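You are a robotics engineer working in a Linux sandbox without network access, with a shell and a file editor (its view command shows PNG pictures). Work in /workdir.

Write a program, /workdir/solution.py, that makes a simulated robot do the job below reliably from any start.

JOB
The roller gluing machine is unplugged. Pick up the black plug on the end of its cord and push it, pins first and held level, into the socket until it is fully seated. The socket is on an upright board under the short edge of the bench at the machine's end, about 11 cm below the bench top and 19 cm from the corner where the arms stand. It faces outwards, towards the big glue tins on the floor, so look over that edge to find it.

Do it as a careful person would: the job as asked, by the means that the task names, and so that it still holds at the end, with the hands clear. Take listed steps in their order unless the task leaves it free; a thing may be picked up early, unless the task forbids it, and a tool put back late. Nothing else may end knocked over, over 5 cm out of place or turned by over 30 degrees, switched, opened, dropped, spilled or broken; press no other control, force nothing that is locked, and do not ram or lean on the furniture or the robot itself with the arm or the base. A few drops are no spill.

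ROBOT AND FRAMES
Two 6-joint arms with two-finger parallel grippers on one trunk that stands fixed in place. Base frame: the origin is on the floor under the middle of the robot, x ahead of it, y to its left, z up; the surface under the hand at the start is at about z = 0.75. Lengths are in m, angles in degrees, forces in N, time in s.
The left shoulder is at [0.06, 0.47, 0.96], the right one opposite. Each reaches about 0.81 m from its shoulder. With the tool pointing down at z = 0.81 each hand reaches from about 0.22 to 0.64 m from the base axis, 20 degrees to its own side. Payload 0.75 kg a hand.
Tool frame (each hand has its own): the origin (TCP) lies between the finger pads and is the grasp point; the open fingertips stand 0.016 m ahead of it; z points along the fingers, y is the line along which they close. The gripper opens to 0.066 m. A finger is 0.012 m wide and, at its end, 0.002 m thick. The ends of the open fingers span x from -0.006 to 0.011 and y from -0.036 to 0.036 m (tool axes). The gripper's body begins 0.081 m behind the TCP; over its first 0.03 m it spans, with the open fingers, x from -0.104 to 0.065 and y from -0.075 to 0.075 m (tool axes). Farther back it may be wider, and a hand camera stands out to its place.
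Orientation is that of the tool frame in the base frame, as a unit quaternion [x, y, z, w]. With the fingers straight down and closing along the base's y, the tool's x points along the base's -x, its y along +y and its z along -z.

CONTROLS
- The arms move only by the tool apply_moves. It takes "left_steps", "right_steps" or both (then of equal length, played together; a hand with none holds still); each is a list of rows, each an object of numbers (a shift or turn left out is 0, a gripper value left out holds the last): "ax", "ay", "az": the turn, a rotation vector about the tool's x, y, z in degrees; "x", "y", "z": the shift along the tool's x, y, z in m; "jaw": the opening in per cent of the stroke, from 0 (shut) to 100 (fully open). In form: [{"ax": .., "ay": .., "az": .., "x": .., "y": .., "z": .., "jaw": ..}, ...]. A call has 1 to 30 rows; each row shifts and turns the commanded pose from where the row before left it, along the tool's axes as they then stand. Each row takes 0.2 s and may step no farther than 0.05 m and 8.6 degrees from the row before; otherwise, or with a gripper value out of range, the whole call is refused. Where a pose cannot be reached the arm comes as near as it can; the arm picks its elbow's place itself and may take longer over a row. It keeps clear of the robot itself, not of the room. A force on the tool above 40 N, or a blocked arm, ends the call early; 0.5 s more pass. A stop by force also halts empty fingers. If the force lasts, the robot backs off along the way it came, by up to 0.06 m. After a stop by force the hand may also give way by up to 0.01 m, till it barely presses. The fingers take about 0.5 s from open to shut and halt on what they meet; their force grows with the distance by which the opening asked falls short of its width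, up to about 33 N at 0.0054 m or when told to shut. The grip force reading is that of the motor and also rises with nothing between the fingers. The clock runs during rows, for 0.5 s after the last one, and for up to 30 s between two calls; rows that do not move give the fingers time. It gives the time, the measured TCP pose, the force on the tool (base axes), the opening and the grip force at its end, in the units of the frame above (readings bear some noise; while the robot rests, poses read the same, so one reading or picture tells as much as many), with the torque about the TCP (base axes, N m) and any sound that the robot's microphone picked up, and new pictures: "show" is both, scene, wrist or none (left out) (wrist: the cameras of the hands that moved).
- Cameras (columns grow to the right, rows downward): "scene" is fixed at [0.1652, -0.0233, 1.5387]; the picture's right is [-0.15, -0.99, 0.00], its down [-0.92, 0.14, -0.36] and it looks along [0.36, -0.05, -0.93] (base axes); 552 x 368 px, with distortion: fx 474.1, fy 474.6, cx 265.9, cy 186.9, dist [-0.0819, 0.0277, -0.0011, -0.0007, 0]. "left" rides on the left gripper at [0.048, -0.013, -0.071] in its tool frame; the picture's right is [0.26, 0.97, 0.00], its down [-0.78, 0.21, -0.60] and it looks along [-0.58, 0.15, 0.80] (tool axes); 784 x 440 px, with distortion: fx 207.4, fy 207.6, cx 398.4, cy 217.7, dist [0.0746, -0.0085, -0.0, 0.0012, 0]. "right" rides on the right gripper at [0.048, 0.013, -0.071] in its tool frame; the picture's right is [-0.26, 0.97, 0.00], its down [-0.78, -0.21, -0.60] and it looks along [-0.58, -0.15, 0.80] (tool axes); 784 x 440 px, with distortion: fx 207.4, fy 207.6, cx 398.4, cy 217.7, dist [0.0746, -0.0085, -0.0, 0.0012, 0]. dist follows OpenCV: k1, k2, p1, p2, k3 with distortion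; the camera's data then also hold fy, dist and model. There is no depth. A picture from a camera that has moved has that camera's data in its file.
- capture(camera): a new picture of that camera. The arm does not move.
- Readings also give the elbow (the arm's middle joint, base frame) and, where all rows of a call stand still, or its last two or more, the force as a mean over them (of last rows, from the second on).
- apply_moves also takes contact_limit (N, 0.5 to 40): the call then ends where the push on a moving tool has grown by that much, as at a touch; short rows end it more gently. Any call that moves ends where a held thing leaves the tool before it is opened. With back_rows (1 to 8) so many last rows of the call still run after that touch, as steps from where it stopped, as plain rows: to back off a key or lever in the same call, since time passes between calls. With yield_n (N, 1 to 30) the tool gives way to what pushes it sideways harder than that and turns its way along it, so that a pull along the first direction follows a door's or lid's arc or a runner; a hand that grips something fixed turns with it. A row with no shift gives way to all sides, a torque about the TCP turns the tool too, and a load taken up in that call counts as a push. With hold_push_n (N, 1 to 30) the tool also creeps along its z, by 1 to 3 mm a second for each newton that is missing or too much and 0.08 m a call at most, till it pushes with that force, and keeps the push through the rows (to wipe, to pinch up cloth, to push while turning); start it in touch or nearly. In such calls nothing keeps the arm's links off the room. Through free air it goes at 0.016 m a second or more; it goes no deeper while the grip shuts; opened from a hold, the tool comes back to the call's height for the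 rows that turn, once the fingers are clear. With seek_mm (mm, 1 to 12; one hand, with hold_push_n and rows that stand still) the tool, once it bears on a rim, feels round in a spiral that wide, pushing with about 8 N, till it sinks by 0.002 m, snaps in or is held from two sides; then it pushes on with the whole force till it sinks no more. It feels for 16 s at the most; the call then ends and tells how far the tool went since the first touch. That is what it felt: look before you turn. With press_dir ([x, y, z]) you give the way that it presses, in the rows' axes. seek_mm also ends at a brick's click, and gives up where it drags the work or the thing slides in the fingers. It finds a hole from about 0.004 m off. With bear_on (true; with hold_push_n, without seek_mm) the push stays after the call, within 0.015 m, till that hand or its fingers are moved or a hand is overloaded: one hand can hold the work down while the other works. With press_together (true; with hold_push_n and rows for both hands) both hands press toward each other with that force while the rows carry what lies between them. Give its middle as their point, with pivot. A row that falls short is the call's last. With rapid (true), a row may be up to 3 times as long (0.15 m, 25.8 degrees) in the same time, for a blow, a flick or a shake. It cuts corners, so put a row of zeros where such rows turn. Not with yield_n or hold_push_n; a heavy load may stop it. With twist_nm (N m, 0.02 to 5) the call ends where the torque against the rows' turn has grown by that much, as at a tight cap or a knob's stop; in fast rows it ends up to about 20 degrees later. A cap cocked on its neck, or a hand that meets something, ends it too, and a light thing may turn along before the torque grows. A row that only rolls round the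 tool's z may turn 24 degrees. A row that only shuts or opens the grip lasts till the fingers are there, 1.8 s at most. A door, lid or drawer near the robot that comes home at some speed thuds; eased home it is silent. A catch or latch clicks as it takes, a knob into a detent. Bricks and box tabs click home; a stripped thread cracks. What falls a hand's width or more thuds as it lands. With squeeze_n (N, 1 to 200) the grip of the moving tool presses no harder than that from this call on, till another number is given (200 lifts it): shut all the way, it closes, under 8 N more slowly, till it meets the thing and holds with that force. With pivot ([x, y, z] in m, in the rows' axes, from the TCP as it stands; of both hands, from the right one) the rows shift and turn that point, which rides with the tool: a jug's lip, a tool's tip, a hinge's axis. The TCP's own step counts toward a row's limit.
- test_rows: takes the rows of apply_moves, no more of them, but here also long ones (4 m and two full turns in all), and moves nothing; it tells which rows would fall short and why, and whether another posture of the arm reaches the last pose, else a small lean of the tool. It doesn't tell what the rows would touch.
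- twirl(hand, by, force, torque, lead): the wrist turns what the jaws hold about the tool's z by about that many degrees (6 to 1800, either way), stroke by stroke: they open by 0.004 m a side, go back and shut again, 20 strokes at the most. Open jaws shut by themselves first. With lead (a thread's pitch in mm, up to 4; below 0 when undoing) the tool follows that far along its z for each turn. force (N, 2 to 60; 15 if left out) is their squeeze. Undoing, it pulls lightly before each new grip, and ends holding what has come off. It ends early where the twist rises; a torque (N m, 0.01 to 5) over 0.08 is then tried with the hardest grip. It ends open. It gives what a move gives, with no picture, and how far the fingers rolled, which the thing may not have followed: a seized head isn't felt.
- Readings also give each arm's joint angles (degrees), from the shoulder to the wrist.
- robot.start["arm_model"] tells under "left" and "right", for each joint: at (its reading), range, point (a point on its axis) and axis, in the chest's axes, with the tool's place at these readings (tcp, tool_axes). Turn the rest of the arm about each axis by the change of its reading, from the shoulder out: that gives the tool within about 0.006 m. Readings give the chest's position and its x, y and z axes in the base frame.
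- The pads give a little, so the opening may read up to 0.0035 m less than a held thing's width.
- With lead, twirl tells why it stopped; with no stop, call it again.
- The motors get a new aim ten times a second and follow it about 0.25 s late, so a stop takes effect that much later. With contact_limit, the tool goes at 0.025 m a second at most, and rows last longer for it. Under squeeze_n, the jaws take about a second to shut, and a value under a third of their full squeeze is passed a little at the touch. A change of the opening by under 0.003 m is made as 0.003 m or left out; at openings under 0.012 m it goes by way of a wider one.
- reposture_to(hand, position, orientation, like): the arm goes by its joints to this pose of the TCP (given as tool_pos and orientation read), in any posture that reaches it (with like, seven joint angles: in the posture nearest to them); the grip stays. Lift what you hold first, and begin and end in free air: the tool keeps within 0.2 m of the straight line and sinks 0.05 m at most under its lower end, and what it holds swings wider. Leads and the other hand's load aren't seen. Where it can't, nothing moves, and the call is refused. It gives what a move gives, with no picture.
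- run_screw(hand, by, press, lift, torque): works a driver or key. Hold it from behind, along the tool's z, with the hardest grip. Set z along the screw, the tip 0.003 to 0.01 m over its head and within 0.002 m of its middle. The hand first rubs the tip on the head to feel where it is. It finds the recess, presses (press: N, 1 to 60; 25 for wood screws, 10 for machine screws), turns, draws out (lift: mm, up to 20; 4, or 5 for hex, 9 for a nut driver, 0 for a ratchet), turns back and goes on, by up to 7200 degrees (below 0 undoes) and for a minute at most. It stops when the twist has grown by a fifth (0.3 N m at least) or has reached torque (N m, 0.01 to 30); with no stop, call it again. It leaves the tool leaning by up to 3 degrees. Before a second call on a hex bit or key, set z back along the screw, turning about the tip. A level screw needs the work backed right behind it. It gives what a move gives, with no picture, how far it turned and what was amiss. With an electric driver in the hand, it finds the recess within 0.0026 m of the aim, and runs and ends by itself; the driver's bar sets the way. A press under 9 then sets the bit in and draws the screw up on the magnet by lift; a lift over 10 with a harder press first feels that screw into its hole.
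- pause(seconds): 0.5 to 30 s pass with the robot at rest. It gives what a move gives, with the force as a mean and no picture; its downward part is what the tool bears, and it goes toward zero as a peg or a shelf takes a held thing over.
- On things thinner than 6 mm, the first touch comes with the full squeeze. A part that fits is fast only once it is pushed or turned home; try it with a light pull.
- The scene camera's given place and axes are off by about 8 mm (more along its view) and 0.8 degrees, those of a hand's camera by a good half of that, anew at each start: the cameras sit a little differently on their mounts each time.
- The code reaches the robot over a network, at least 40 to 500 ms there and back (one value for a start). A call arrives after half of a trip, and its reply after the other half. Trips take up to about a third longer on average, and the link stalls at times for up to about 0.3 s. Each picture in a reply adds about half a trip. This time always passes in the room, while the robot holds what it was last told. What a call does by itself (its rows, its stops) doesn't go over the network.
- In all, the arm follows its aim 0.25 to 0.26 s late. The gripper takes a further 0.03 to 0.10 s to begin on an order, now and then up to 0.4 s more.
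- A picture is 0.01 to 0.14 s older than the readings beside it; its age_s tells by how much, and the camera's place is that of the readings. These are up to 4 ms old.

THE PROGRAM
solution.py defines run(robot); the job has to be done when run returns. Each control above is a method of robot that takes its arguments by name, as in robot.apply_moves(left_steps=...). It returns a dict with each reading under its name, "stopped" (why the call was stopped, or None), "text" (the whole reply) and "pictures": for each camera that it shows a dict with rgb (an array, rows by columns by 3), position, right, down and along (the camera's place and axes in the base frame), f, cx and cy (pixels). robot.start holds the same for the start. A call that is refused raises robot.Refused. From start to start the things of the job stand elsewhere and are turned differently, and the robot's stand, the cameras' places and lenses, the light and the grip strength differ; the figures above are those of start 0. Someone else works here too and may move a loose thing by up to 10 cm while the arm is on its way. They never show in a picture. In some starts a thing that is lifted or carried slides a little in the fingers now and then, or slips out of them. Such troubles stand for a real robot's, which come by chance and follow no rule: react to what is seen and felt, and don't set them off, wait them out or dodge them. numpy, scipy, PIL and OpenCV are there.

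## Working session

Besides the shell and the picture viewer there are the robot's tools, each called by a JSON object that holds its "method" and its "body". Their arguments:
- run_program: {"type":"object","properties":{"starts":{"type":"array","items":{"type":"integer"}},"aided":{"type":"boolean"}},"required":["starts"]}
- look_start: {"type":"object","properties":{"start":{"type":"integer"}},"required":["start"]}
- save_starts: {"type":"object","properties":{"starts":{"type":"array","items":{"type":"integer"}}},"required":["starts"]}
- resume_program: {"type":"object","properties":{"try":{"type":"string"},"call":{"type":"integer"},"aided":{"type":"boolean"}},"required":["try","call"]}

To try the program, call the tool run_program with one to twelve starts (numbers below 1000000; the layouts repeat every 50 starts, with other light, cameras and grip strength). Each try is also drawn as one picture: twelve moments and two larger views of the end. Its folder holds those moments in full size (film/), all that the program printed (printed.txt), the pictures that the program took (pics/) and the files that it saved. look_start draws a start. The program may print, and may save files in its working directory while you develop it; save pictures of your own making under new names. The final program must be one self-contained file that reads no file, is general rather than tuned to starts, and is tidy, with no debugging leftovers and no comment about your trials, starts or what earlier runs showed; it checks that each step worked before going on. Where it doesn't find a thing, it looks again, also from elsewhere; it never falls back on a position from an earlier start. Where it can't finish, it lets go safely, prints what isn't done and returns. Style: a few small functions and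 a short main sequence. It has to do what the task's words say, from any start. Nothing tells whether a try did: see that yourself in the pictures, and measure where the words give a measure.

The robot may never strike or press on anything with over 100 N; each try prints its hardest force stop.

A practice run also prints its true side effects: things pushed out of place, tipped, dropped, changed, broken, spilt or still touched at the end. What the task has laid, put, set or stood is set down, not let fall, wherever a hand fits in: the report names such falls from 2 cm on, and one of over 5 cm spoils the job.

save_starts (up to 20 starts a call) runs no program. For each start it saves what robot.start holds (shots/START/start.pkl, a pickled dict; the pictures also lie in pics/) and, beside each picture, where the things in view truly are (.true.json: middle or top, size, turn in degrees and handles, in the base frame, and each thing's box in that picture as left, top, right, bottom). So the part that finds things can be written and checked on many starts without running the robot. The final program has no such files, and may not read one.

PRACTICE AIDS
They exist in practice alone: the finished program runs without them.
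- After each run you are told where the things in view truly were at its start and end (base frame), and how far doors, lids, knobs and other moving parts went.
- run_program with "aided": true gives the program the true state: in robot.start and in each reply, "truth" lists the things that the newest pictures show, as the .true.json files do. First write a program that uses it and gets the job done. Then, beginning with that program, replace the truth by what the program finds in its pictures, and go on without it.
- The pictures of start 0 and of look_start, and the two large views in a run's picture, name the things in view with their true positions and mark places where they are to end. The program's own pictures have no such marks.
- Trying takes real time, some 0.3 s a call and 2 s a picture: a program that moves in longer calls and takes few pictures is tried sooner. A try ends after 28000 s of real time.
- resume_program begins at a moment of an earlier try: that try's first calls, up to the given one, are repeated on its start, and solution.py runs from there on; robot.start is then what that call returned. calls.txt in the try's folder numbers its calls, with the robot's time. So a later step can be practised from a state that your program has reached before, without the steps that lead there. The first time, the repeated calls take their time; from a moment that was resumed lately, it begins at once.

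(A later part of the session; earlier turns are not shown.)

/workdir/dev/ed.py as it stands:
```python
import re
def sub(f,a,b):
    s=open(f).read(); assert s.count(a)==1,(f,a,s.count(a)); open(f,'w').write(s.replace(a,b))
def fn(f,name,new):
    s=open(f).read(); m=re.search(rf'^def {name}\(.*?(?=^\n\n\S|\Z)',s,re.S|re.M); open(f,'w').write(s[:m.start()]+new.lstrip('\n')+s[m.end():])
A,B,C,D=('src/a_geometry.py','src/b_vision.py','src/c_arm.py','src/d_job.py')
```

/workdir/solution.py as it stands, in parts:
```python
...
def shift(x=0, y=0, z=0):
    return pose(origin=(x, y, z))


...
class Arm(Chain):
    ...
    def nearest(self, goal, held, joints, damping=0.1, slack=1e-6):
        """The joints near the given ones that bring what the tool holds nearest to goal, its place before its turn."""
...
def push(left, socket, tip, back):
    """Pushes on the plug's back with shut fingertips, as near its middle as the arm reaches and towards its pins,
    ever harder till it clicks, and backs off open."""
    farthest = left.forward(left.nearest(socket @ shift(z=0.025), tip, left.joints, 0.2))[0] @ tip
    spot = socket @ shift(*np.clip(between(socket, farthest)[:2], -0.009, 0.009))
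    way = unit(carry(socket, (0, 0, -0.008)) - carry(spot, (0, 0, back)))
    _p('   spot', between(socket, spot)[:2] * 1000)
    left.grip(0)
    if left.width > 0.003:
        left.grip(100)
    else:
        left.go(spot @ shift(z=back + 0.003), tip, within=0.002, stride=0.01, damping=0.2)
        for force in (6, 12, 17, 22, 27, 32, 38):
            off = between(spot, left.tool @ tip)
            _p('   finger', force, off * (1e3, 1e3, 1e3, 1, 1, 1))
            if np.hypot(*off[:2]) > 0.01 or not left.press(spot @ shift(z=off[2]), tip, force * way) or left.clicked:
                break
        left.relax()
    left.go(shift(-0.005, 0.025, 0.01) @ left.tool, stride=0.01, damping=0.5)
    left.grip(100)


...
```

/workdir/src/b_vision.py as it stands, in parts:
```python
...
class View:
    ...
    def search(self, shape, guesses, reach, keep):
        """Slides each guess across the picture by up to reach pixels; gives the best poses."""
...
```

```bash
cd /workdir && cat src/a_geometry.py src/b_vision.py; cat build.sh; cat src/z_debug.py
```

```text
"""Plugs the roller gluing machine in.

The left hand's camera finds the socket under the bench's edge. The right hand picks the plug up by its body and
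holds it out. The left hand takes it by the cord's boot (straight from the bench if the boot points up within reach),
steers the pins into the holes by sight, lets go, and pushes on the plug's back till it clicks home.
"""
import itertools

import cv2
import numpy as np
from scipy.optimize import least_squares
from scipy.spatial.transform import Rotation

MM = 0.001


# ---------------------------------------------------------------- poses (4 x 4 matrices)

def pose(axes=np.eye(3), origin=(0, 0, 0)):
    return np.vstack([np.column_stack([axes, origin]), [0, 0, 0, 1]])


def shift(x=0, y=0, z=0):
    return pose(origin=(x, y, z))


def turn(x=0, y=0, z=0):
    return pose(Rotation.from_rotvec((x, y, z), degrees=True).as_matrix())


def aim(z, x):
    """The turn whose z axis is z and whose x axis is nearest to x."""
    z, y = unit(z), unit(np.cross(z, x))
    return pose(np.column_stack([np.cross(y, z), y, z]))


def unit(v):
    return np.asarray(v) / (np.linalg.norm(v, axis=-1, keepdims=True) + 1e-12)


def inv(a):
    return np.linalg.inv(a)


def carry(a, points):
    return np.asarray(points) @ a[:3, :3].T + a[:3, 3]


def between(a, b):
    """The shift and the turn (degrees) that lead from a to b, in a's axes."""
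    d = inv(a) @ b
    return np.r_[d[:3, 3], Rotation.from_matrix(d[:3, :3]).as_rotvec(degrees=True)]


def moved(a, by):
    return a @ shift(*by[:3]) @ turn(*by[3:])


def heading(a, near):
    """The direction of the pose's x axis, counted so that it lies within half a turn of near."""
    return (np.degrees(np.arctan2(a[1, 0], a[0, 0])) - near + 180) % 360 + near - 180


# ---------------------------------------------------------------- shapes (convex parts, as points)

def rounded(corners, radius):
    k = np.arange(150) + 0.5
    z, angle = 1 - k / 75, 2.39996 * k
    ball = np.column_stack([np.sqrt(1 - z * z) * np.cos(angle), np.sqrt(1 - z * z) * np.sin(angle), z])
    return (np.array(corners, float)[:, None] + radius * ball).reshape(-1, 3) * MM


def block(x, y, z, radius):
    return rounded(list(itertools.product(*[(a + radius, b - radius) for a, b in (x, y, z)])), radius)


def ring(centre, radius, axis):
    angle = np.linspace(0, 2 * np.pi, 24, endpoint=False)
    circle = radius * np.column_stack([np.cos(angle), np.sin(angle), 0 * angle])
    return (np.roll(circle, axis + 1, 1) + centre) * MM


def fingers(width, front, back):
    """The two wedges of a gripper between two depths (mm) along the tool's z."""
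    tip, root = np.array([-2.2, 7.9, 0.35, 2.0]), np.array([-17.7, 17.6, 4.35, 20.4])
    cuts = [(tip + (root - tip) * (16 - z) / 46, z) for z in (front, back)]
    return [np.array([(x, side * (width / 2 / MM + y), z) for cut, z in cuts for x in cut[:2] for y in cut[2:]]) * MM
            for side in (1, -1)]


def finger_shape(width, back):
    """The fingers' outline from their tips to a depth (mm) along the tool's z."""
    return [(part, 1) for part in fingers(width, 16, back)] + [(part, None) for part in fingers(width, back + 1, -60)]


# A shape lists its parts with a weight for their outlines: above 0 for a dark part, below 0 for a bright one,
# None for a part that only hides others.
# The plug's origin is the middle of its body, its pins point along -z and its cord along -y.
# The socket's origin is the middle of its face, and its z points out of the face.
BODY = block((-18, 18), (-20, 20), (-12, 12), 6)
BOOT = np.vstack([ring((0, y, 0), 5.5, 1) for y in (-18, -35.5)])
PINS = [rounded([(x, 0, -12), (x, 0, -28.7)], 2.3) for x in (-9.5, 9.5)]
PLUG = [(BODY, 1), (BOOT, 1)]
SOCKET = [(block((-42, 42), (-42, 42), (-9.5, 0), 3), -0.5)] + [(ring((x, 0, 0.4), 2.65, 2), 3) for x in (-9.5, 9.5)]
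PIN_TIPS, GRIPPED = shift(z=-0.031), shift(y=-0.027)
HAND = block((-110, 75), (-85, 85), (-230, 20), 5)
HAND_CORNERS = np.array([(x, side * y, z) for side in (1, -1) for x, y, z in
                         ((22, 75, -81), (-22, 75, -81), (65, 25, -67), (-104, 25, -95))]) * MM
OPEN_TIPS = np.array([(3, 35, 16), (3, -35, 16)]) * MM
BENCH = 0.75
LYING = BENCH + 0.025        # the height of the plug's middle on the bench


# ---------------------------------------------------------------- seeing

GLARE = 0.35        # pixels by which the bright side of an edge spreads over the dark one


def best(fits):
    return max(fits, key=lambda fit: fit[0], default=(0, None))


class View:
    """A picture, the camera that took it, and the fitting of outlines to its edges."""

    def __init__(self, picture):
        axes = np.column_stack([picture[k] for k in ("right", "down", "along")])
        self.place = pose(axes, picture["position"])
        self.lens = np.array([[picture["f"], 0, picture["cx"]], [0, picture["fy"], picture["cy"]], [0, 0, 1]])
        self.dist = np.array(picture["dist"], float)
        self.rgb = np.asarray(picture["rgb"], np.float32)
        self.grey = self.rgb @ np.float32([0.45, 0.45, 0.1])
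        self.level = cv2.GaussianBlur(self.grey, (0, 0), 5) + 15
        self.logs = np.log(cv2.GaussianBlur(self.rgb, (0, 0), 0.8) + 12)
        self.warmth = self.logs[..., 0] - self.logs[..., 2]
        self.size = np.array(self.grey.shape[::-1])
        self.hidden = np.zeros(self.grey.shape, np.uint8)

    def pixels(self, points):
        p = carry(inv(self.place), points)
        xy = p[:, :2] / np.maximum(p[:, 2:], 0.2 * np.linalg.norm(p, axis=1, keepdims=True))
        r2 = np.minimum((xy * xy).sum(1, keepdims=True), 4)
        xy = xy * (1 + self.dist[0] * r2 + self.dist[1] * r2 * r2) + r2 * self.dist[3:1:-1] \
            + 2 * xy * (xy @ self.dist[3:1:-1])[:, None]
        return xy * self.lens.diagonal()[:2] + self.lens[:2, 2]

    def rays(self, pixels):
        xy = cv2.undistortPoints(np.float64(pixels).reshape(-1, 1, 2), self.lens, self.dist)[:, 0]
        return np.column_stack([xy, np.ones(len(xy))]) @ self.place[:3, :3].T

    def cover(self, parts, margin=0):
        mask = np.zeros(self.grey.shape, np.uint8)
        for part in parts:
            hull = np.int32(np.round(cv2.convexHull(np.float32(self.pixels(part)))))
            cv2.fillConvexPoly(mask, hull, 1)
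            if margin:
                cv2.polylines(mask, [hull], True, 1, 2 * margin)
        return mask

    def outline(self, shape, at):
        """Points on the shape's outline (own frame), their outward normals in the picture, and their signs."""
        found, hulls = [], []
        for part, sign in shape:
            uv = self.pixels(carry(at, part))
            k = cv2.convexHull(np.float32(uv), returnPoints=False)[:, 0]
            hulls.append(uv[k])
            if sign is not None:
                k = np.r_[k, k[0]]
                run = np.r_[0, np.cumsum(np.linalg.norm(np.diff(uv[k], axis=0), axis=1))]
                s = np.arange(0, run[-1], 2.0)
                on, ahead, behind = (np.column_stack([np.interp((s + d) % run[-1], run, c)
                                                      for c in np.column_stack([uv[k], part[k]]).T])
                                     for d in (0, 1, -1))
                normal = unit((ahead - behind)[:, 1::-1] * (1, -1))
                found.append(np.column_stack([on, normal, np.full(len(s), sign), np.full(len(s), len(hulls) - 1)]))
        found = np.vstack(found)
        found = found[np.all((found[:, :2] > 3) & (found[:, :2] < self.size - 4), axis=1)]
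        for i, hull in enumerate(hulls):
            sides = unit((np.roll(hull, -1, 0) - hull)[:, ::-1] * (1, -1))
            outside = (found[:, :2] @ sides.T - (hull * sides).sum(1)).max(1) > 1.5
            found = found[outside | (found[:, 8] == i) | (found[:, 7] * (shape[i][1] or 0) < 0)]
        found = found[self.hidden[np.int32(found[:, 1]), np.int32(found[:, 0])] == 0]
        return found[:, 2:5], found[:, 5:7], found[:, 7]

    def slopes(self, blur):
        soft = cv2.GaussianBlur(self.grey, (0, 0), blur)
        return np.dstack(np.gradient(soft)[::-1]) * (blur + 0.7) / self.level[..., None]

    @staticmethod
    def edges(slopes, uv, normal, sign):
        """How strongly the picture brightens outwards (sign above 0) or darkens (below 0) at uv[point, k]."""
        rise = (cv2.remap(slopes, np.float32(uv), None, cv2.INTER_LINEAR) * normal[:, None]).sum(2)
        return rise * np.sign(sign)[:, None]

    def search(self, shape, guesses, reach, keep):
        """Slides each guess across the picture by up to reach pixels; gives the best poses."""
        slopes, ranked = self.slopes(1.8), []
        steps = np.array(list(itertools.product(np.arange(-reach, reach + 1, 2.0), repeat=2)))
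        for at in guesses:
            points, normal, sign = (a[::2] for a in self.outline(shape, at))
            if len(points) > 8:
                uv = self.pixels(carry(at, points))[:, None] + steps
                score = np.abs(sign) @ np.tanh(self.edges(slopes, uv, normal, sign) / 0.15) / (np.abs(sign).sum() + 8)
                here = self.pixels([at[:3, 3]])[0]
                rays = unit(self.rays([here, here + steps[score.argmax()]]))
                slide = (rays[1] - rays[0]) * np.linalg.norm(at[:3, 3] - self.place[:3, 3])
                ranked.append((score.max(), shift(*slide) @ at))
        return [at for _, at in sorted(ranked, key=lambda r: -r[0])[:keep]]

    def fit(self, shape, at, prior, doubt, widths=(3, 3, 2, 2, 1.5, 1.5, 1, 1)):
        """Draws the outline on to the edges, held to prior with the doubt (m, degrees); gives a score and the pose."""
        slopes, across = self.slopes(0.7), np.arange(-8, 8.1, 0.25)
        stiffness, tiny = np.diag(1 / np.square(doubt)), np.array([1e-5] * 3 + [1e-2] * 3)
        for width in widths:
            points, normal, sign = self.outline(shape, at)
            if len(points) < 10:
                return 0, at
            uv = self.pixels(carry(at, points))
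            outward = (across - GLARE * np.sign(sign)[:, None])[..., None] * normal[:, None]
            edge = np.maximum(self.edges(slopes, uv[:, None] + outward, normal, sign), 0)
            peak, inner = np.zeros_like(edge), edge[:, 1:-1]
            peak[:, 1:-1] = np.tanh(inner / 0.12) ** 2 * (inner > edge[:, :-2]) * (inner >= edge[:, 2:])
            jac = np.column_stack([((self.pixels(carry(moved(at, d), points)) - uv) * normal).sum(1)
                                   for d in np.diag(tiny)]) / tiny
            step = np.zeros(6)
            for _ in range(4):
                like = peak * np.exp(-0.5 * ((across - (jac @ step)[:, None]) / width) ** 2)
                like *= np.abs(sign)[:, None] / (like.sum(1, keepdims=True) + 0.25)
                weight = like.sum(1)[:, None] / (4 * width ** 2)
                step = np.linalg.solve(jac.T @ (weight * jac) + stiffness,
                                       jac.T @ (like @ across) / (4 * width ** 2) + stiffness @ between(at, prior))
            at = moved(at, step)
        agree = (np.sqrt(peak) * np.exp(-0.5 * (across - (jac @ step)[:, None]) ** 2)).max(1)
        return np.abs(sign) @ agree / (np.abs(sign).sum() + 10), at

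    def find(self, shape, guess, spread, doubt, turns=(np.eye(4),)):
        """The best fit within spread (m) of the guess, tried with each of the turns: its score and its pose."""
        sight = guess[:3, 3] - self.place[:3, 3]
        far = np.linalg.norm(sight)
        depths = 0.03 * np.arange(-int(spread / far / 0.03), int(spread / far / 0.03) + 1)
        guesses = [shift(*sight * depth) @ guess @ other for depth in depths for other in turns]
        starts = self.search(shape, guesses, 2 * np.ceil(0.6 * spread / far * self.lens[0, 0]), 6 + len(turns) // 7)
        return best([(0, guess)] + [self.fit(shape, at, at, [spread] * 3 + list(doubt)) for at in starts])

    def from_above(self, low, high, level):
        """A map of the level plane between two corners, 2 mm a pixel: its points and how far each is from black."""
        x, y = np.meshgrid(np.arange(low[0], high[0], 2 * MM), np.arange(low[1], high[1], 2 * MM))
        points = np.dstack([x, y, np.full(x.shape, level)])
        uv = np.float32(self.pixels(points.reshape(-1, 3)).reshape(*x.shape, 2))
        gaudy = np.minimum(self.logs[..., 1], np.log(180)) + 2 * np.abs(self.warmth + 0.15)
        gaudy[self.hidden > 0] = np.nan
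        return points, cv2.remap(np.float32(gaudy), uv, None, cv2.INTER_NEAREST, borderValue=np.nan)


def dark_spots(view, corner):
    """The three likeliest places on the bench where a dark, plug-sized thing has bare wood beside it."""
    points, gaudy = view.from_above(corner + (-0.08, -0.42), corner + (0.46, 0.11), LYING)

    def round_about(radius):
        angles = np.linspace(0, 2 * np.pi, 24, endpoint=False)
        steps = np.int32(np.round(radius * np.column_stack([np.cos(angles), np.sin(angles)])))
        return np.sort([np.roll(gaudy, step, (0, 1)) for step in steps], axis=0)

    score = np.nan_to_num(round_about(21)[7:14].mean(0) - np.maximum(round_about(6)[20], round_about(2)[20]))
    score[np.isnan(round_about(21)[17] + round_about(12)[23])] = 0
    score = cv2.GaussianBlur(score, (0, 0), 2)
    peaks = (score == cv2.dilate(score, np.ones((31, 31)))) & (score > 0.4)
    peaks[:35], peaks[-35:], peaks[:, :35], peaks[:, -35:] = (False,) * 4
    return points[peaks][np.argsort(-score[peaks])[:3]]


def boot_showing(view, plug):
    """How much of the boot's place beside the body looks black (up to 1), or like wood, lit or shaded (down to -1)."""
    body, boot, about = (view.cover([carry(plug, part)]) for part in (BODY, BOOT, 2 * BODY))
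    if not np.any(about > body):
        return 0
    black = view.grey < 0.75 * np.percentile(view.grey[about > body], 70)
    black &= view.warmth < np.median(view.warmth[about > body]) - 0.08
    return np.where(black, 1, -1)[boot > body].sum() / (boot.sum() + 1)


def clutter_test(view, corner, spot):
    """A function that tells which points are seen against things on the bench, other than the one at the spot."""
    def patch(x, y):
        return view.cover([np.r_[corner, BENCH] + block(x, y, (0, 0), 0)])

    logs = np.log(cv2.medianBlur(np.uint8(view.rgb), 13) + 12.0)
    logs -= np.median(logs[patch((45, 280), (-220, -45)) > 0], axis=0)
    not_wood = (np.abs(logs).max(2) > 0.5) | (np.ptp(logs, axis=2) > 0.14)
    not_wood[view.cover([spot + ring((0, 0, 0), 40, 2)]) > 0] = False
    clutter = cv2.dilate(not_wood * patch((45, 560), (-500, -45)), np.ones((21, 21))).T
    return lambda points: clutter[tuple(np.int32(np.clip(view.pixels(points), 0, view.size - 1)).T)]
#!/bin/sh
cd /workdir; cat src/a_geometry.py src/b_vision.py src/c_arm.py src/d_job.py > solution.py
if [ "$1" = stress ]; then cat src/y_stress.py >> solution.py; fi
if [ "$1" = final ]; then sed -i '/^ *_p(/d' solution.py; cp solution.py /tmp/sol.py; else cat src/z_debug.py >> solution.py; fi
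python -c "import ast;ast.parse(open('solution.py').read())"


# ======== DEBUG (not part of the final program)
import pickle, sys, time, traceback
np.set_printoptions(precision=1, suppress=True, linewidth=220)
_F = open('debug.txt', 'w')
def _p(*a): print(*a, file=_F, flush=True)
LOG = []; STATE = dict(calls=0, truth={}, n=0, t=0)
def _ypr(T): return np.round(Rotation.from_matrix(T[:3,:3]).as_euler('ZXY',degrees=True),1)
def _grip(g):
    z = g[:3, 2]; return f"lean {np.degrees(np.arcsin(-z[1])):.0f} side {np.degrees(np.arctan2(-z[0], -z[2])):.0f} flip {np.sign(g[1, 0]):.0f}"
def _tr():
    t = STATE['truth'].get('roller gluing machine plug')
    return '' if t is None else f"T{np.round(np.array(t['centre'])*1000)} y{t['yaw']} t{t['tilt']}"
def _depth():
    t, s = STATE['truth'].get('roller gluing machine plug'), STATE['truth'].get('socket')
    return '' if not (t and s) else f"T{(t['centre'][1]-s['centre'][1])*1000-33:.0f}/{t['tilt']}"
def _checkpoint(arm, *more):
    pickle.dump(dict(call=STATE['calls'], arm={k: v for k, v in vars(arm).items() if k not in ('robot', 'reply')}, more=more), open(f"ckpt{STATE['calls']}.pkl", 'wb'))
class _Spy:
    def __init__(s, robot):
        s._r = robot; s.start = robot.start; s.Refused = robot.Refused; s._see(robot.start)
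    def _see(s, r):
        STATE['t'] = r.get('time_s') or STATE['t']
        for t in r.get('truth') or []: STATE['truth'][t['name']] = t
    def __getattr__(s, name):
        def f(**k):
            r = getattr(s._r, name)(**k); STATE['calls'] += 1; s._see(r); STATE['reply'] = r
            if r['stopped'] or 'out of reach' in r['text'] or r.get('heard'):
                _p('  !!', STATE['calls'], _who(), r['stopped'], r.get('heard'), [l[:150] for l in r['text'].split('\n') if 'reach' in l])
            return r
        return f
def _who():
    return '>'.join(f.name for f in traceback.extract_stack() if f.filename == traceback.extract_stack()[-1].filename and f.name not in ('run','_run','f','_who','_find','_drive','_look','<listcomp>','<genexpr>'))
_find0, _drive0, _look0, _run = View.find, Arm.drive, Arm.look, run
def _find(self, shape, guess, *a, **k):
    t0 = time.process_time(); score, at = _find0(self, shape, guess, *a, **k)
    name = 'socket' if shape[0][0] is SOCKET[0][0] else 'plug' if shape[0][0] is BODY else 'tips'
    d = between(guess, at) * ([1000] * 3 + [1] * 3)
    _p(f"c{STATE['calls']} t{STATE['t']:.0f} #{len(LOG)} {_who()} {name} {score:.2f} at {at[:3,3]*1000} {_ypr(at)} d {d} ({time.process_time()-t0:.1f}s)", _tr() if name == 'plug' else '')
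    LOG.append(dict(name=name, who=_who(), picture=self._pic, place=self.place.copy(), hidden=np.packbits(self.hidden > 0), shape=shape, guess=guess, args=(a, k), at=at, score=score, call=STATE['calls'], truth=dict(STATE['truth']), reply={k: v for k, v in STATE['reply'].items() if k != 'pictures'}))
    return score, at
_init0 = View.__init__
def _init(self, picture, *a): _init0(self, picture, *a); self._pic = picture
def _drive(self, aims, **k):
    ok = _drive0(self, aims, **k); r = self.reply
    if k.get("show") is None: _p(f"  c{STATE['calls']} {_who()} {self.side} p{self.tool[:3,3]*1000} q{self.joints} lag{self.sent-self.joints} w{self.width*1000:.1f} F{np.array(r.get(self.side+'_mean force') or r[self.side+'_force'])}", k or '')
    return ok
View.find, Arm.drive, View.__init__ = _find, _drive, _init
def run(robot):
    try: _run(_Spy(robot))
    except Exception: _p(traceback.format_exc()); print(traceback.format_exc()[-300:])
    pickle.dump(LOG, open('log.pkl', 'wb'))
```

```bash
cd /workdir && cat dev/push2.sh; ls runs | tail -20; sh dev/push2.sh 062_start409 70 | cut -c1-230
```

```text
# sh dev/push2.sh NNN_startS [lines]
grep -E "^   (finger|spot|tips 0)|TROUBLE|!!|push>press" runs/$1/debug.txt | sed 's/press_home>push>//; s/{.rest.: 2}//; s/ left p\[[^]]*\]//; s/  */ /g; s/ w0.0//; s/(left hand).*limit at//; s/(the readings.*one//' | awk '/finger/{f=$0; next} /press q/{print f, $0; next} {print}' | cut -c1-190 | head -${2:-40}
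058_start334
058_start335
058_start336
058_start337
058_start338
058_start339
059_start307
059_start312
059_start314
059_start329
060_start303
060_start308
060_start309
060_start320
061_start309
061_start359
062_start309
062_start359
062_start379
062_start409
TROUBLE the plug cannot be held square to the socket
 tips 0.72 [-0.9 0.6 -9.8 -0.2 0.2 1. ] T-10/91
 tips 0.74 [ -0.6 0.3 -10.2 -1.2 -0.2 1. ] T-10/91
 spot [-9. -9.]
 finger 6 [-0.7 -1.4 35.7 1.7 -1.9 -0.6]  c203 press q[ 46.9 69.3 66.9 9.7 -0.3 -46.3] lag[ 0.7 0.7 -0.8 -6.5 -0.3 6.2] F[-12.5 14.8 10.8] 
 finger 12 [-0.7 -1.6 34. 1.5 -2. -0.8]  c204 press q[ 46.9 69.6 66.2 3. 0.2 -39.3] lag[ 1.6 0.4 -0.9 6.6 -0.6 -7.1] F[-17.5 22.7 11.8] 
 finger 17 [-0.2 -0.4 33.1 1.4 -2.1 -0.6]  c205 press q[ 47.2 69.7 66.1 3. 0.1 -39.5] lag[ 2.1 0.2 -1.2 -0.2 -0.8 0. ] F[-15.5 22.6 12.4] 
 !! 206 press>drive stopped in row 3  40 N  []
 finger 22 [-1.8 -0.7 30.5 1.3 -1.7 -0.8]  c206 press q[ 47. 70. 65.5 2.7 0.2 -39.2] lag[0. 0. 0. 0. 0. 0.] F[-21.2 32. 14.5] 
 tips 0.8 [ -0.5 0. -13.6 -0.9 0.1 1.3] T-14/91
 tips 0.74 [ -0.4 0. -14. -1.1 0.2 1.1] T-14/91
 spot [-8.9 -9. ]
 finger 6 [-1.2 -2.7 33.5 1. -1.3 -0.4]  c216 press q[ 47.2 69.2 66.5 18.9 -0.3 -55.5] lag[ 0.4 0.7 -0.3 -23.9 -0.5 23.7] F[-8.6 14.1 9.8] 
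 finger 12 [-0.9 -4. 29.4 0.7 -1.2 -1. ]  c217 press q[ 47.1 69.9 65.1 -0.5 1.1 -35.9] lag[ 1.6 0.1 -0.3 19.4 -0.9 -19.6] F[-16.3 28.3 12.1] 
 !! 218 press>drive stopped in row 3  40 N  []
 finger 17 [ 1.5 -1.6 29.5 1. -1.3 -0.4]  c218 press q[ 46.8 70.1 64.8 -1.3 1.1 -35.2] lag[0. 0. 0. 0. 0. 0.] F[-17.1 32.1 14.2] 
 tips 0.79 [ -0.3 0.2 -14.4 -0.8 0.1 1.2] T-15/91
 tips 0.76 [ 0. 0.1 -14.9 -1. 0.1 0.9] T-15/91
 spot [-9. -9.]
 finger 6 [-1.7 -3.7 32.2 1.1 -1.1 -0.4]  c231 press q[ 47.2 69.2 66.6 -0.4 -0.4 -36.1] lag[ 0.5 0.8 -0.9 -10.1 -0.1 10.1] F[-8.1 16.1 9.8] 
 finger 12 [-0.9 -4.4 29.7 0.6 -1. -1. ]  c232 press q[ 47.2 69.7 65.7 -6. 0. -30.1] lag[ 1.5 0.2 -0.8 5.7 -0.5 -6. ] F[-11.8 25.5 11.1] 
 !! 233 press>drive stopped in row 3  40 N  []
 finger 17 [ 0.8 -2.4 29. 0.5 -1.2 -0.8]  c233 press q[ 46.9 70. 65.3 24.9 0.2 -61. ] lag[0. 0. 0. 0. 0. 0.] F[-15.5 34.1 14.1] 
 tips 0.8 [ -0.4 0.1 -14.2 -1. 0.2 1.3] T-15/91
 tips 0.76 [ -0.2 0.1 -14.5 -1.3 0.2 1.1] T-15/91
 spot [-9. -9.]
 finger 6 [-1. -3.7 33.2 1.1 -1.1 -0.1]  c245 press q[ 47.2 69.2 66.5 -7.9 -0.1 -29.3] lag[ 0.5 0.8 -0.9 3.9 0.5 -3.3] F[-7.9 14. 10.1] 
 finger 12 [-0.9 -3.7 30.5 0.9 -0.4 -1.2]  c246 press q[ 47.2 69.5 66. -4.3 -0.2 -32.8] lag[ 1.5 0.5 -1.2 -3.3 -0.1 3.8] F[-10.7 22.6 11.6] 
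 finger 17 [ 0.8 -3.8 29.3 0.6 -0.6 -1.4]  c247 press q[ 47.2 69.5 66. -7.3 0. -29.5] lag[ 2.1 0.5 -1.7 3.3 -0.2 -3. ] F[-13.3 31.7 12.1] 
 !! 248 press>drive stopped in row 2  40 N  []
 finger 22 [ 0.6 -3.9 29.2 0.5 -0.8 -1.1]  c248 press q[ 46.9 69.5 65.8 -6.2 0.1 -30.7] lag[0. 0. 0. 0. 0. 0.] w9.9 F[ 1.6 -0.9 -1.7] 
 tips 0.81 [ -0.3 0.2 -14.1 -0.9 0. 1.5] T-15/91
 tips 0.76 [ -0.4 -0. -14.5 -1.2 0.2 0.9] T-15/91
 spot [-8.4 -9. ]
 finger 6 [-2.8 -0.4 32.7 1.1 -1. -0.4]  c257 press q[ 47.1 69.1 66.7 -21.4 -0.3 -15.8] lag[ 0.4 0.8 -0.6 3.5 -0.4 -3.6] F[-2.9 9.9 8.1] 
 finger 12 [-0.8 -4.1 29.1 0.6 -0.9 -0.9]  c258 press q[ 47.1 69.6 66.1 -18.5 -0.3 -18.4] lag[ 1.4 0.4 -1.1 -2.9 -0.6 2.7] F[-7.6 27.1 12.3] 
 !! 259 press>drive stopped in row 3  40 N  []
 finger 17 [-0. -2.7 28.2 0.4 -1.1 -0.9]  c259 press q[ 47. 69.6 65.9 -9. 0.3 -27.9] lag[0. 0. 0. 0. 0. 0.] F[-10.2 35.3 14. ] 
 tips 0.79 [ -0.5 0. -13.6 -1. 0.1 1.2] T-15/90
 tips 0.73 [ -0.2 0.1 -14.4 -1.3 0.2 0.8] T-15/90
 spot [-8.9 -9. ]
 finger 6 [-1.1 -1.4 33.8 0.3 -1.1 -1.1]  c268 press q[ 47.3 69.2 66.6 -14.5 -0.2 -22.4] lag[ 0.4 0.8 -0.8 9.5 0.3 -9.5] F[-9.9 15.4 8.1] 
 finger 12 [-1.7 -4. 29.7 0.3 -0.8 -1.2]  c269 press q[ 47. 69.6 65.6 -5. 0. -31.7] lag[ 1.7 0.4 -1.1 -9.4 -0. 9.4] F[-14.6 27.9 12.1] 
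 !! 270 press>drive stopped in row 3  40 N  []
 finger 17 [ 2.8 -4.8 29.6 -0.1 -1.3 -1.3]  c270 press q[ 46.9 69.7 65.3 -19.6 0.3 -17.2] lag[0. 0. 0. 0. 0. 0.] F[-16.9 33.3 13.1] 
 tips 0.8 [ -0.5 -0. -14.2 -0.9 0.3 1.3] T-15/91
 tips 0.76 [ 0.2 -0. -15. -1.2 -0.1 0.8] T-15/91
 spot [-8.9 -9. ]
 finger 6 [-4.9 0.7 33.3 1.2 -1. 0.1]  c283 press q[ 47.4 69. 66.8 0.8 -0.2 -36.8] lag[ 0.2 0.9 -0.9 -7.4 -0.2 7. ] F[-9.3 18. 10.6] 
 finger 12 [-2.9 -4.4 28.7 0.5 -0.9 -0.5]  c284 press q[ 47.1 69.1 66.1 -17.4 0.4 -18.4] lag[ 1.5 0.9 -1.6 18.1 -0.4 -18.5] F[-13.2 29.2 11.3] 
 finger 17 [ 1.3 -6.5 29.5 0.4 -1.4 -0.6]  c285 press q[ 47.1 69.3 65.8 -7.7 0.1 -28.1] lag[ 2.1 0.7 -1.3 -9.9 -0.8 9.5] F[-11.5 29.3 13.7] 
 !! 286 press>drive stopped in row 2  40 N  []
 finger 22 [ 1.9 -5.9 29. 0.3 -1.3 -0.8]  c286 press q[ 46.9 69.4 65.7 -7.5 0.1 -28.4] lag[0. 0. 0. 0. 0. 0.] F[ 0.6 -0.4 -0.5] 
 tips 0.8 [ -0.4 -0.1 -14.8 -0.9 0.3 1.2] T-15/91
 tips 0.78 [ 0.1 0.4 -15.7 -0.4 0.1 1.2] T-15/91
 spot [-9. -9.]
 finger 6 [-2.7 -2. 32.8 1.5 -1.1 -0.1]  c297 press q[ 47.2 69.3 66.5 -8.9 -0.8 -27.3] lag[ 0.3 0.7 -0.5 -13.8 -0.7 13.6] F[-7.9 15.8 9.9] 
 finger 12 [-0.2 -4.7 28.9 0.5 -1. -0.9]  c298 press q[ 47.1 69.4 66.1 -5.5 -0.9 -30.6] lag[ 1.5 0.5 -1.2 -3.4 -0.3 3.3] F[-11.6 29.1 12.6] 
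 !! 299 press>drive stopped in row 3  40 N  []
 finger 17 [ 2.2 -6.1 28.4 0.2 -1.2 -1.2]  c299 press q[ 46.9 69.6 65.6 -20.8 -0.4 -15.4] lag[0. 0. 0. 0. 0. 0.] F[-13.8 35.8 14.9] 
 tips 0.8 [ -0.2 -0.1 -15.1 -0.8 0.1 1.2] T-15/91
```

```bash
cd /workdir && sh dev/push2.sh 062_start309 40 | cut -c1-230; echo; sh dev/push2.sh 062_start379 40 | cut -c1-230
```

```text
 tips 0.71 [-1. 0.6 -9.4 -0.6 0.5 1.2] T-10/92
 tips 0.77 [-1. 0.3 -9.9 -1.4 0.4 1.4] T-10/92
 spot [-5.5 -7.5]
 finger 6 [-0.2 1.1 37.5 2.9 -0.7 2. ]  c79 press q[ 45.7 69.2 65.8 57. 3.9 -94.1] lag[ 0.6 0. 0. 4.7 -0.1 -4.8] F[-4.1 5. 10.4] 
 finger 12 [-2.3 0.1 33.5 3. -0.4 1.9]  c80 press q[ 45.7 69.6 65.2 55.4 3.8 -92.2] lag[ 1.9 -0.1 -0.5 2.1 -0.1 -2.1] F[-4.5 10.4 15.8] 
 finger 17 [-1. 0.9 32.7 2.8 -0.7 1.8]  c81 press q[ 46.1 69.7 64.9 53.3 3.6 -90. ] lag[ 2.4 -0.2 -0.6 2.5 0.1 -2.5] F[-4.8 12.6 16.4] 
 finger 22 [-2.6 0.7 29.4 2.8 -0.5 1.7]  c82 press q[ 46.2 70. 64.4 49.9 3.7 -86.6] lag[ 3.3 -0.3 -0.9 3.7 -0.1 -3.6] F[-7.2 16.8 19.9] 
 finger 27 [-2.4 1.3 27.5 2.8 -0.5 1.6]  c83 press q[ 46.4 70.6 63.3 46.8 3.9 -83.3] lag[ 4.1 -0.8 -0.5 3.6 -0.2 -3.5] F[-5.6 18.4 18.4] 
 !! 84 press>drive None snap []
 finger 32 [-0.9 1.5 24.6 2.6 -0.5 1.5]  c84 press q[ 46.5 70.8 62.9 44.6 3.8 -81.2] lag[ 5. -0.9 -0.9 2.7 -0.2 -2.3] F[-5.2 20.8 19.8] 
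 tips 0.79 [ -0. -0.3 -19.3 -0.5 0.1 0.8] T-19/90

 tips 0.78 [ -0.8 0.3 -11.8 -0.7 0.3 1.2] T-12/92
 tips 0.78 [ -0.4 -0. -11.9 -1.6 -0. 1.1] T-12/92
 spot [-5.2 -7.4]
 finger 6 [ 1.4 0.8 34.6 2.1 -0.5 1.8]  c75 press q[ 44.2 68.8 66. 81.5 2.5 -108.5] lag[ 0.6 0.4 -0.4 0.1 0.1 -0. ] F[-0.1 3.9 7.4] 
 finger 12 [-1.6 0.7 31.9 2.3 0. 1.7]  c76 press q[ 44.2 68.9 65.7 82.8 2.4 -109.4] lag[ 1.6 0.4 -1. -1. 0.3 0.9] F[-1.5 11.1 15.1] 
 finger 17 [ 0.1 -1.3 30.4 1.8 -0.3 1.5]  c77 press q[ 44.1 69.1 64.9 75. 2.4 -101.5] lag[ 2.4 0. -0.8 7.9 0.6 -8.1] F[-1.9 15.2 18.4] 
 finger 22 [ 2.4 -2.1 29.2 1.7 -0.4 1.5]  c78 press q[ 44.1 69.2 64.9 78.3 2.4 -104.9] lag[ 3.2 -0.1 -1.5 -3.2 0.4 3.3] F[ 0.4 17.9 18.4] 
 finger 27 [ 2.4 -2.3 28.9 1.7 -0.3 1.3]  c79 press q[ 44.2 69.2 64.8 80.1 2.3 -106.6] lag[ 3.8 -0.3 -1.7 -1.6 0.9 1.5] F[ 0.5 20.3 17.8] 
 finger 32 [ 2.4 -2.6 28.2 1.5 -0.4 1.3]  c80 press q[ 44.2 69.3 64.5 75.9 2.5 -102.5] lag[ 4.5 -0.6 -1.9 4.3 1. -4.2] F[ 1.2 22.9 19.2] 
 !! 81 press>drive None snap []
 finger 38 [ 2.4 -2.7 27.2 1.5 -0.2 1.3]  c81 press q[ 44.2 69.5 63.8 78.5 2.8 -105.1] lag[ 5.4 -1. -1.7 -2.4 0.8 2.5] F[ 3.1 24.5 18.1] 
 tips 0.78 [ -0.1 -0.7 -18.3 -0.6 0.5 0.9] T-19/90
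```

```bash
cd /workdir && cat > dev/clicks.py <<'E'
import re,sys,glob,numpy as np
for run in sys.argv[1:]:
  for d in sorted(glob.glob(f'runs/{run}_start*')):
    try: L=open(d+'/debug.txt').read().split('\n')
    except FileNotFoundError: continue
    f=None;stops=0;pushes=0;out='no click';snap=False;spot=''
    prevF=None
    for l in L:
        if l.startswith('   spot'): pushes+=1; spot=l[7:]
        m=re.match(r'   finger (\d+)',l)
        if m: f=int(m.group(1))
        if '!!' in l and 'push>' in l and '40 N' in l: stops+=1
        if '!!' in l and 'snap' in l: snap=True
        if 'push>press' in l and '!!' not in l:
            F=np.array(re.search(r'F\[([^\]]*)\]',l).group(1).split(),float)
            q=np.array(re.search(r'q\[([^\]]*)\]',l).group(1).split(),float)
            p=np.array(re.search(r' p\[([^\]]*)\]',l).group(1).split(),float)
            if snap and out=='no click': out=f'click@{f} before|F|={np.linalg.norm(prevF) if prevF is not None else 0:.0f} F={F.round()} q={q.round()} p={p[:2].round()}'
            prevF=F
    s=int(d.split('start')[1])
    print(run,s,s%50,'pushes',pushes,'stops',stops,spot,out)
E
python dev/clicks.py 056 057 058 061 062 | sed 's/  */ /g; s/\. / /g; s/\.\]/]/g'
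```

```text
056 120 20 pushes 1 stops 0 [ 0 -0] click@22 before|F|=32 F=[-3 29 13] q=[ 47 58 92 132 10 -166] p=[416 45]
056 306 6 pushes 1 stops 0 [-0 -0] click@22 before|F|=28 F=[-6 33 15] q=[ 41 62 80 97 13 -133] p=[484 42]
056 307 7 pushes 1 stops 1 [-0 -0] click@22 before|F|=34 F=[-8 36 14] q=[ 46 58 90 135 15 -164] p=[434 33]
056 311 11 pushes 1 stops 0 [ 0 -0] click@22 before|F|=27 F=[-2 25 12] q=[ 50 62 79 95 9 -123] p=[424 -14]
056 312 12 pushes 1 stops 0 [ 0 -0] click@22 before|F|=31 F=[-5 34 14] q=[ 46 58 90 121 12 -152] p=[429 41]
056 70 20 pushes 1 stops 0 [ 0 -0] click@22 before|F|=30 F=[-2 32 14] q=[ 47 58 92 126 9 -159] p=[418 45]
057 315 15 pushes 1 stops 0 [-0 -0] click@22 before|F|=30 F=[-5 30 15] q=[ 43 62 82 103 12 -143] p=[465 34]
057 316 16 pushes 1 stops 0 [-0 -0] click@27 before|F|=37 F=[-8 32 13] q=[ 39 68 66 59 18 -104] p=[513 31]
057 317 17 pushes 1 stops 0 [ 0 -0] click@22 before|F|=32 F=[-6 33 12] q=[ 45 58 93 142 14 -174] p=[438 54]
057 318 18 pushes 2 stops 0 [ 0 -0] click@22 before|F|=29 F=[-6 28 9] q=[ 35 58 92 -53 -18 18] p=[493 103]
057 319 19 pushes 1 stops 0 [ 0 -0] click@22 before|F|=34 F=[-7 33 15] q=[ 41 62 78 89 16 -122] p=[483 33]
057 321 21 pushes 1 stops 0 [-0 -0] click@22 before|F|=28 F=[-2 23 17] q=[ 46 65 71 69 7 -102] p=[481 -2]
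057 322 22 pushes 1 stops 0 [ 0 -0] click@22 before|F|=32 F=[-6 30 15] q=[ 43 62 80 88 12 -128] p=[467 31]
057 323 23 pushes 1 stops 0 [ 0 -0] click@22 before|F|=32 F=[-7 30 16] q=[ 42 61 82 -88 -12 48] p=[472 43]
057 324 24 pushes 1 stops 0 [ 0 -0] click@22 before|F|=29 F=[-2 27 14] q=[ 42 61 81 88 11 -123] p=[478 46]
057 325 25 pushes 1 stops 1 [ 0 -0] click@22 before|F|=31 F=[-7 34 14] q=[ 45 58 90 120 15 -152] p=[430 36]
057 326 26 pushes 1 stops 0 [ 0 -0] click@22 before|F|=32 F=[-9 32 13] q=[ 37 59 89 108 16 -145] p=[481 88]
057 327 27 pushes 4 stops 0 [ 0 -0] click@22 before|F|=30 F=[-12 29 13] q=[ 45 67 68 46 12 -73] p=[487 -2]
058 328 28 pushes 1 stops 0 [ 0 -0] click@22 before|F|=29 F=[-8 28 10] q=[ 40 54 102 135 17 -174] p=[427 104]
058 329 29 pushes 1 stops 0 [-4.9 -7 ] click@32 before|F|=24 F=[-4 17 18] q=[ 45 70 63 43 0 -69] p=[529 -0]
058 330 30 pushes 1 stops 0 [-0 -0] click@22 before|F|=31 F=[-2 24 14] q=[ 42 62 81 90 10 -124] p=[475 43]
058 331 31 pushes 1 stops 0 [-0 -0] click@22 before|F|=26 F=[-6 25 17] q=[ 47 66 70 60 9 -92] p=[475 -11]
058 332 32 pushes 2 stops 0 [-0 -0] click@17 before|F|=22 F=[-6 24 14] q=[ 38 66 70 77 13 -111] p=[530 46]
058 333 33 pushes 1 stops 0 [-0 -0] click@22 before|F|=28 F=[-9 30 14] q=[ 37 66 68 68 16 -101] p=[540 49]
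058 334 34 pushes 1 stops 0 [ 0 -0] click@22 before|F|=29 F=[-5 28 16] q=[ 43 62 81 88 11 -124] p=[469 38]
058 335 35 pushes 1 stops 0 [ 0 -0] click@22 before|F|=31 F=[-5 28 13] q=[ 38 58 91 107 14 -150] p=[465 97]
058 336 36 pushes 1 stops 0 [ 0 -0] click@17 before|F|=25 F=[-6 27 14] q=[ 46 58 91 126 13 -156] p=[426 43]
058 337 37 pushes 1 stops 0 [-0 -0] click@22 before|F|=28 F=[-6 27 13] q=[ 33 62 79 84 15 -124] p=[536 100]
058 338 38 pushes 1 stops 0 [ 0 -0] click@22 before|F|=32 F=[-9 29 10] q=[ 35 58 91 112 18 -152] p=[487 102]
058 339 39 pushes 1 stops 1 [ 0 -0] click@22 before|F|=32 F=[-5 35 15] q=[ 44 57 92 126 11 -155] p=[438 55]
061 309 9 pushes 5 stops 0 [-6.4 -8.9] no click
061 359 9 pushes 3 stops 0 [-6.9 -9 ] click@32 before|F|=36 F=[-19 22 18] q=[ 47 71 64 20 1 -55] p=[502 -11]
062 309 9 pushes 1 stops 0 [-5.5 -7.5] click@32 before|F|=27 F=[-5 21 20] q=[ 46 71 63 45 4 -81] p=[506 -13]
062 359 9 pushes 8 stops 8 [-7.2 -9 ] click@32 before|F|=31 F=[-1 36 16] q=[ 46 70 66 -30 -2 -6] p=[507 -4]
062 379 29 pushes 1 stops 0 [-5.2 -7.4] click@38 before|F|=30 F=[ 3 24 18] q=[ 44 70 64 78 3 -105] p=[529 0]
062 409 9 pushes 8 stops 8 [-9 -9] no click
```

```bash
cd /workdir && sh dev/push2.sh 061_start309 34 | cut -c1-200; echo; sh dev/push2.sh 061_start359 30 | cut -c1-200
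```

```text
 tips 0.74 [-1.2 0.9 -8. -0.6 0.4 1.5] T-8/92
 tips 0.76 [-1. 0.3 -7.9 -1.6 0.2 1.2] T-8/92
 spot [-6. -8.2]
 finger 6 [ 0.4 -0. 38.7 3. -0.7 2.2]  c85 press q[ 45.6 68.7 66.5 54.8 3.8 -91.1] lag[ 0.7 0.4 -0.5 1.2 -0.3 -1.4] F[-4. 5.6 11.2] 
 finger 12 [-2. -0.1 35.9 3. -0.6 2.2]  c86 press q[ 45.8 69.2 66. 51.6 3.6 -87.6] lag[ 1.7 0.1 -0.8 3.5 -0.1 -3.9] F[-6. 10.7 15.6] 
 finger 17 [-2.6 2.6 34.8 3.1 -0.9 2.2]  c87 press q[ 46.4 69.5 65.5 46.7 3.2 -82.8] lag[ 2. -0.2 -0.7 5.1 0.2 -5.2] F[-4.8 11.9 15.3] 
 finger 22 [-4.3 2.7 30.1 3.2 -0.6 1.8]  c88 press q[ 46.5 69.6 65.4 46.6 3. -82.3] lag[ 3.2 -0. -0.6 0.5 -0.3 -0.6] F[-4.5 14.5 16.7] 
 finger 27 [-4.2 2.9 29.5 3.1 -0.9 1.8]  c89 press q[ 46.6 69.8 65.2 44.4 2.7 -79.6] lag[ 3.8 -0.3 -0.8 2.5 0.2 -2.9] F[-5.3 16.8 19.8] 
 finger 32 [-4.2 3.6 28.4 2.9 -1.3 1.8]  c90 press q[ 46.6 69.8 65.1 43.2 2.8 -78.7] lag[ 4.7 -0.3 -1.2 1.3 0.1 -1.3] F[-3.1 18.2 20.3] 
 finger 38 [-4.2 3.7 28.4 3.1 -1.1 1.7]  c91 press q[ 46.8 70. 64.8 37.9 2.9 -73.4] lag[ 5.5 -0.6 -1.1 5.5 -0.1 -5.7] F[-1. 19.8 17.4] 
 tips 0.8 [ -0.3 -0. -14.8 -0.5 0.1 1. ] T-14/90
 tips 0.74 [ -0.2 -0.4 -14.6 -0.9 0.1 0.3] T-14/90
 spot [-6.6 -9. ]
 finger 6 [-0.2 0.1 30. 3.1 -1. 1.3]  c101 press q[ 46.8 69.8 65.7 47.5 2.6 -83.2] lag[ 0.7 0.2 0.3 1.5 -0.3 -1.6] F[-3.8 3.9 9.3] 
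 finger 12 [-3.4 4.6 30. 3.3 -1.1 1.7]  c102 press q[ 48.3 70. 65.5 43.5 2.4 -79.1] lag[-0. -0.1 0.2 4.2 -0.1 -4.4] F[-4.4 4. 10.3] 
 tips 0.76 [ -0.6 -0.1 -14.5 -1.1 0.5 1.2] T-14/90
 tips 0.73 [ -0.2 -0.4 -14.8 -1.2 0.1 0.4] T-14/90
 spot [-6.6 -9. ]
 finger 6 [ 1.1 0.6 31.8 2.9 -1.5 1.3]  c111 press q[ 46.7 69.5 65.8 45. 2.6 -81.3] lag[ 0.6 0.4 0.5 3.6 -0.4 -3.6] F[1.3 2.6 4.6] 
 finger 12 [-2.5 2.4 29.9 3.3 -1. 1.4]  c112 press q[ 48.2 70. 65.8 49.6 2.3 -85.7] lag[ 0.1 -0. -0.1 -4.3 -0.3 4.2] F[-3.4 3.8 10.5] 
 tips 0.76 [ -0.4 -0. -14.7 -0.9 0.4 1.1] T-14/90
 tips 0.73 [ -0. -0.4 -15. -0.7 -0.2 0.4] T-14/90
 spot [-5.9 -8.1]
 finger 6 [ 0.8 0.3 31.1 3.5 -1.7 1.1]  c122 press q[ 46.7 69.6 65.5 41.8 2.2 -77.9] lag[ 0.8 0.3 0.6 2. -0.3 -2. ] F[2.1 2.8 3.7] 
 finger 12 [-0.7 0.3 29.3 3.5 -1.6 1.1]  c123 press q[ 47.1 69.9 65.6 42.6 1.6 -78.2] lag[ 1.6 0.1 0. -0.5 -0. 0.1] F[4. 5.9 4.3] 
 finger 17 [-3. 2.1 27.4 3.4 -1.8 1. ]  c124 press q[ 47.1 70. 65.5 38. 1.7 -73.7] lag[ 2.5 -0. -0.5 4.7 -0.1 -4.8] F[-4.8 10.4 13.5] 
 finger 22 [-3.1 3.2 27.8 3.6 -1.8 1.1]  c125 press q[ 47.3 70. 65.6 41.1 1.4 -76.8] lag[ 3. -0.1 -0.7 -2.9 0. 2.8] F[-4.4 13.5 15.9] 
 finger 27 [-4.3 3.3 26.5 3.5 -1.7 0.9]  c126 press q[ 47.2 70.1 65.4 38.8 1.5 -74.4] lag[ 3.9 -0.1 -1. 2.5 0.2 -2.6] F[-10.1 18.1 22.3] 
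 finger 32 [-3.4 3.5 27. 3.5 -1.8 1. ]  c127 press q[ 47.2 70.2 65.4 38.6 1.4 -74.2] lag[ 4.6 -0.3 -1.1 0.4 0.1 -0.5] F[-5.3 16.7 20.8] 
 finger 38 [-4. 4. 26.5 3.5 -1.8 1. ]  c128 press q[ 47.2 70.3 65.2 36.4 1.5 -72. ] lag[ 5.5 -0.5 -1.3 2.4 0. -2.5] F[-6.6 20.9 22.4] 
 tips 0.78 [ -0.1 -0. -15.3 -0.6 -0. 1. ] T-15/91
 tips 0.76 [ 0.1 -0.4 -15.3 -0.9 -0.1 0.4] T-15/91
 spot [-6.4 -8.9]
 finger 6 [-0.4 1.3 31.2 3. -1.9 0.6]  c138 press q[ 47.4 69.7 66. 19.3 0.9 -54.9] lag[ 0.2 0.3 0.5 19. -0.1 -19.3] F[-1.3 1.4 5.1] 

 tips 0.72 [-0.9 0.9 -8.4 -0.2 0. 0.3] T-7/93
 tips 0.75 [-0.5 -0.2 -7.9 -1.5 0.3 1.2] T-7/93
 spot [-7. -9.]
 finger 6 [-0.2 0.1 39. 5. -2.4 1.9]  c92 press q[ 46.2 68.7 66.5 34.2 3.8 -70.9] lag[ 0.4 0.5 -0. 4.5 -0.6 -4.4] F[-7. 4.6 11.2] 
 finger 12 [-4.7 0.4 33.3 5.2 -1.7 1.8]  c93 press q[ 46.6 69.4 66. 31.4 3.6 -67.9] lag[ 1.3 0.2 -0.3 3.5 -0.8 -3.2] F[-8.8 9.1 13.7] 
 tips 0.72 [-0.5 0.6 -9.7 -0.2 -0.6 1.4] T-7/92
 tips 0.66 [-0.6 0.3 -9.4 -0.6 -1. 1.1] T-7/92
 spot [-7. -9.]
 finger 6 [ 1.3 0.4 36.6 4.4 -2.7 1. ]  c102 press q[ 46.6 69.1 67.1 40.3 0.2 -76. ] lag[ 0.9 0.4 -0. -14.3 -0.2 14. ] F[-1.3 3.3 6.2] 
 finger 12 [ 0.2 -0.1 34.7 4. -3. 0.2]  c103 press q[ 46.9 69.5 66.6 21.2 1.2 -57.1] lag[ 1.5 0. -0.3 19.1 -0.3 -19.3] F[-12.7 9. 13.5] 
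 finger 17 [-3.4 3.6 32.4 4.5 -2.3 0.9]  c104 press q[ 46.9 70.1 66.5 32.6 0.3 -68.1] lag[ 2.6 -0.4 -0.5 -11.2 -1. 11.1] F[-10.9 12.6 15.3] 
 finger 22 [-2.8 6.7 32.9 4.2 -2.7 0.5]  c105 press q[ 46.9 70.1 66.4 18. 0.5 -53.9] lag[ 3.2 -0.6 -0.8 14.6 -0.3 -14.5] F[-12.9 14.7 14.8] 
 finger 27 [-3.4 7.5 33.2 4.5 -2.5 0.6]  c106 press q[ 47. 70.1 66.5 25.8 0. -61.2] lag[ 4. -0.8 -0.6 -7.8 -1. 7.4] F[-5.6 16.1 11.7] 
 finger 32 [-2.6 6. 32.1 4.1 -2.8 0.4]  c107 press q[ 47.3 70.2 65.8 21.3 0.7 -57. ] lag[ 4.4 -0.8 -0.5 4.4 -0.9 -4.4] F[-10.6 17.3 15.4] 
 finger 38 [-3.9 4.6 27.5 4.1 -2.2 0.4]  c108 press q[ 47.3 70.6 65.1 27.4 0.3 -62.7] lag[ 5.6 -0.9 -1.1 -5.9 -1.2 5.7] F[-10.7 21. 19.6] 
 tips 0.8 [ -0. -0.1 -17.1 -0.3 -0.1 0.6] T-16/90
 tips 0.73 [ 0.3 -0.3 -17.4 -0.7 -0.1 0.2] T-16/90
 spot [-6.9 -9. ]
 finger 6 [-0.2 -2.3 29.1 3.1 -2.2 0.3]  c119 press q[ 47.4 69.6 66. 14.5 0.3 -50. ] lag[ 0.6 0.3 0. 7.1 -0.8 -7.3] F[-7.8 5.4 9.6] 
 finger 12 [-3.5 -1.2 25.8 3. -2. -0. ]  c120 press q[ 47.4 70. 65.7 14.6 0.4 -50.1] lag[ 1.6 -0. -0.2 -0.1 -0.7 0.1] F[-13.5 11.3 13.4] 
 finger 17 [-4.2 1.3 25.5 3.1 -1.9 0.1]  c121 press q[ 47.4 70.1 65.6 2.4 0.3 -37.7] lag[ 2.3 -0.1 -0.7 12.3 -0.8 -12.4] F[-16.4 16.1 15.3] 
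 finger 22 [-3.8 1.5 25.3 3. -2.1 0. ]  c122 press q[ 47.4 70.4 65.3 18.7 0. -54. ] lag[ 3. -0.5 -0.5 -16.4 -1.3 16.3] F[-16.8 19.9 18.7] 
 finger 27 [-2.7 2.7 24.8 2.8 -2.2 -0.1]  c123 press q[ 47.4 70.6 64.9 23.9 0.4 -59. ] lag[ 3.7 -0.6 -0.6 -5.2 -0.8 4.9] F[-20.9 21.6 19. ] 
 !! 124 press>drive None snap []
 finger 32 [-2.5 2.9 24.3 2.7 -2.2 0.1]  c124 press q[ 47.4 70.7 64.5 19.5 0.7 -55. ] lag[ 4.4 -0.7 -0.6 4.3 -1.3 -4.1] F[-19.4 22.1 17.5] 
 tips 0.77 [ -0. -0.1 -18.4 -0.7 -0. 0.6] T-18/90
```

```bash
cd /workdir && cp -r src src_062 && python - <<'E'
exec(open('dev/ed.py').read())
sub(D,"left.nearest(socket @ shift(z=0.025), tip, left.joints, 0.2)","left.nearest(socket @ shift(z=back), tip, left.joints, 0.2)")
E
./build.sh && grep -n "farthest =" solution.py
```

```text
902:    farthest = left.forward(left.nearest(socket @ shift(z=back), tip, left.joints, 0.2))[0] @ tip
```

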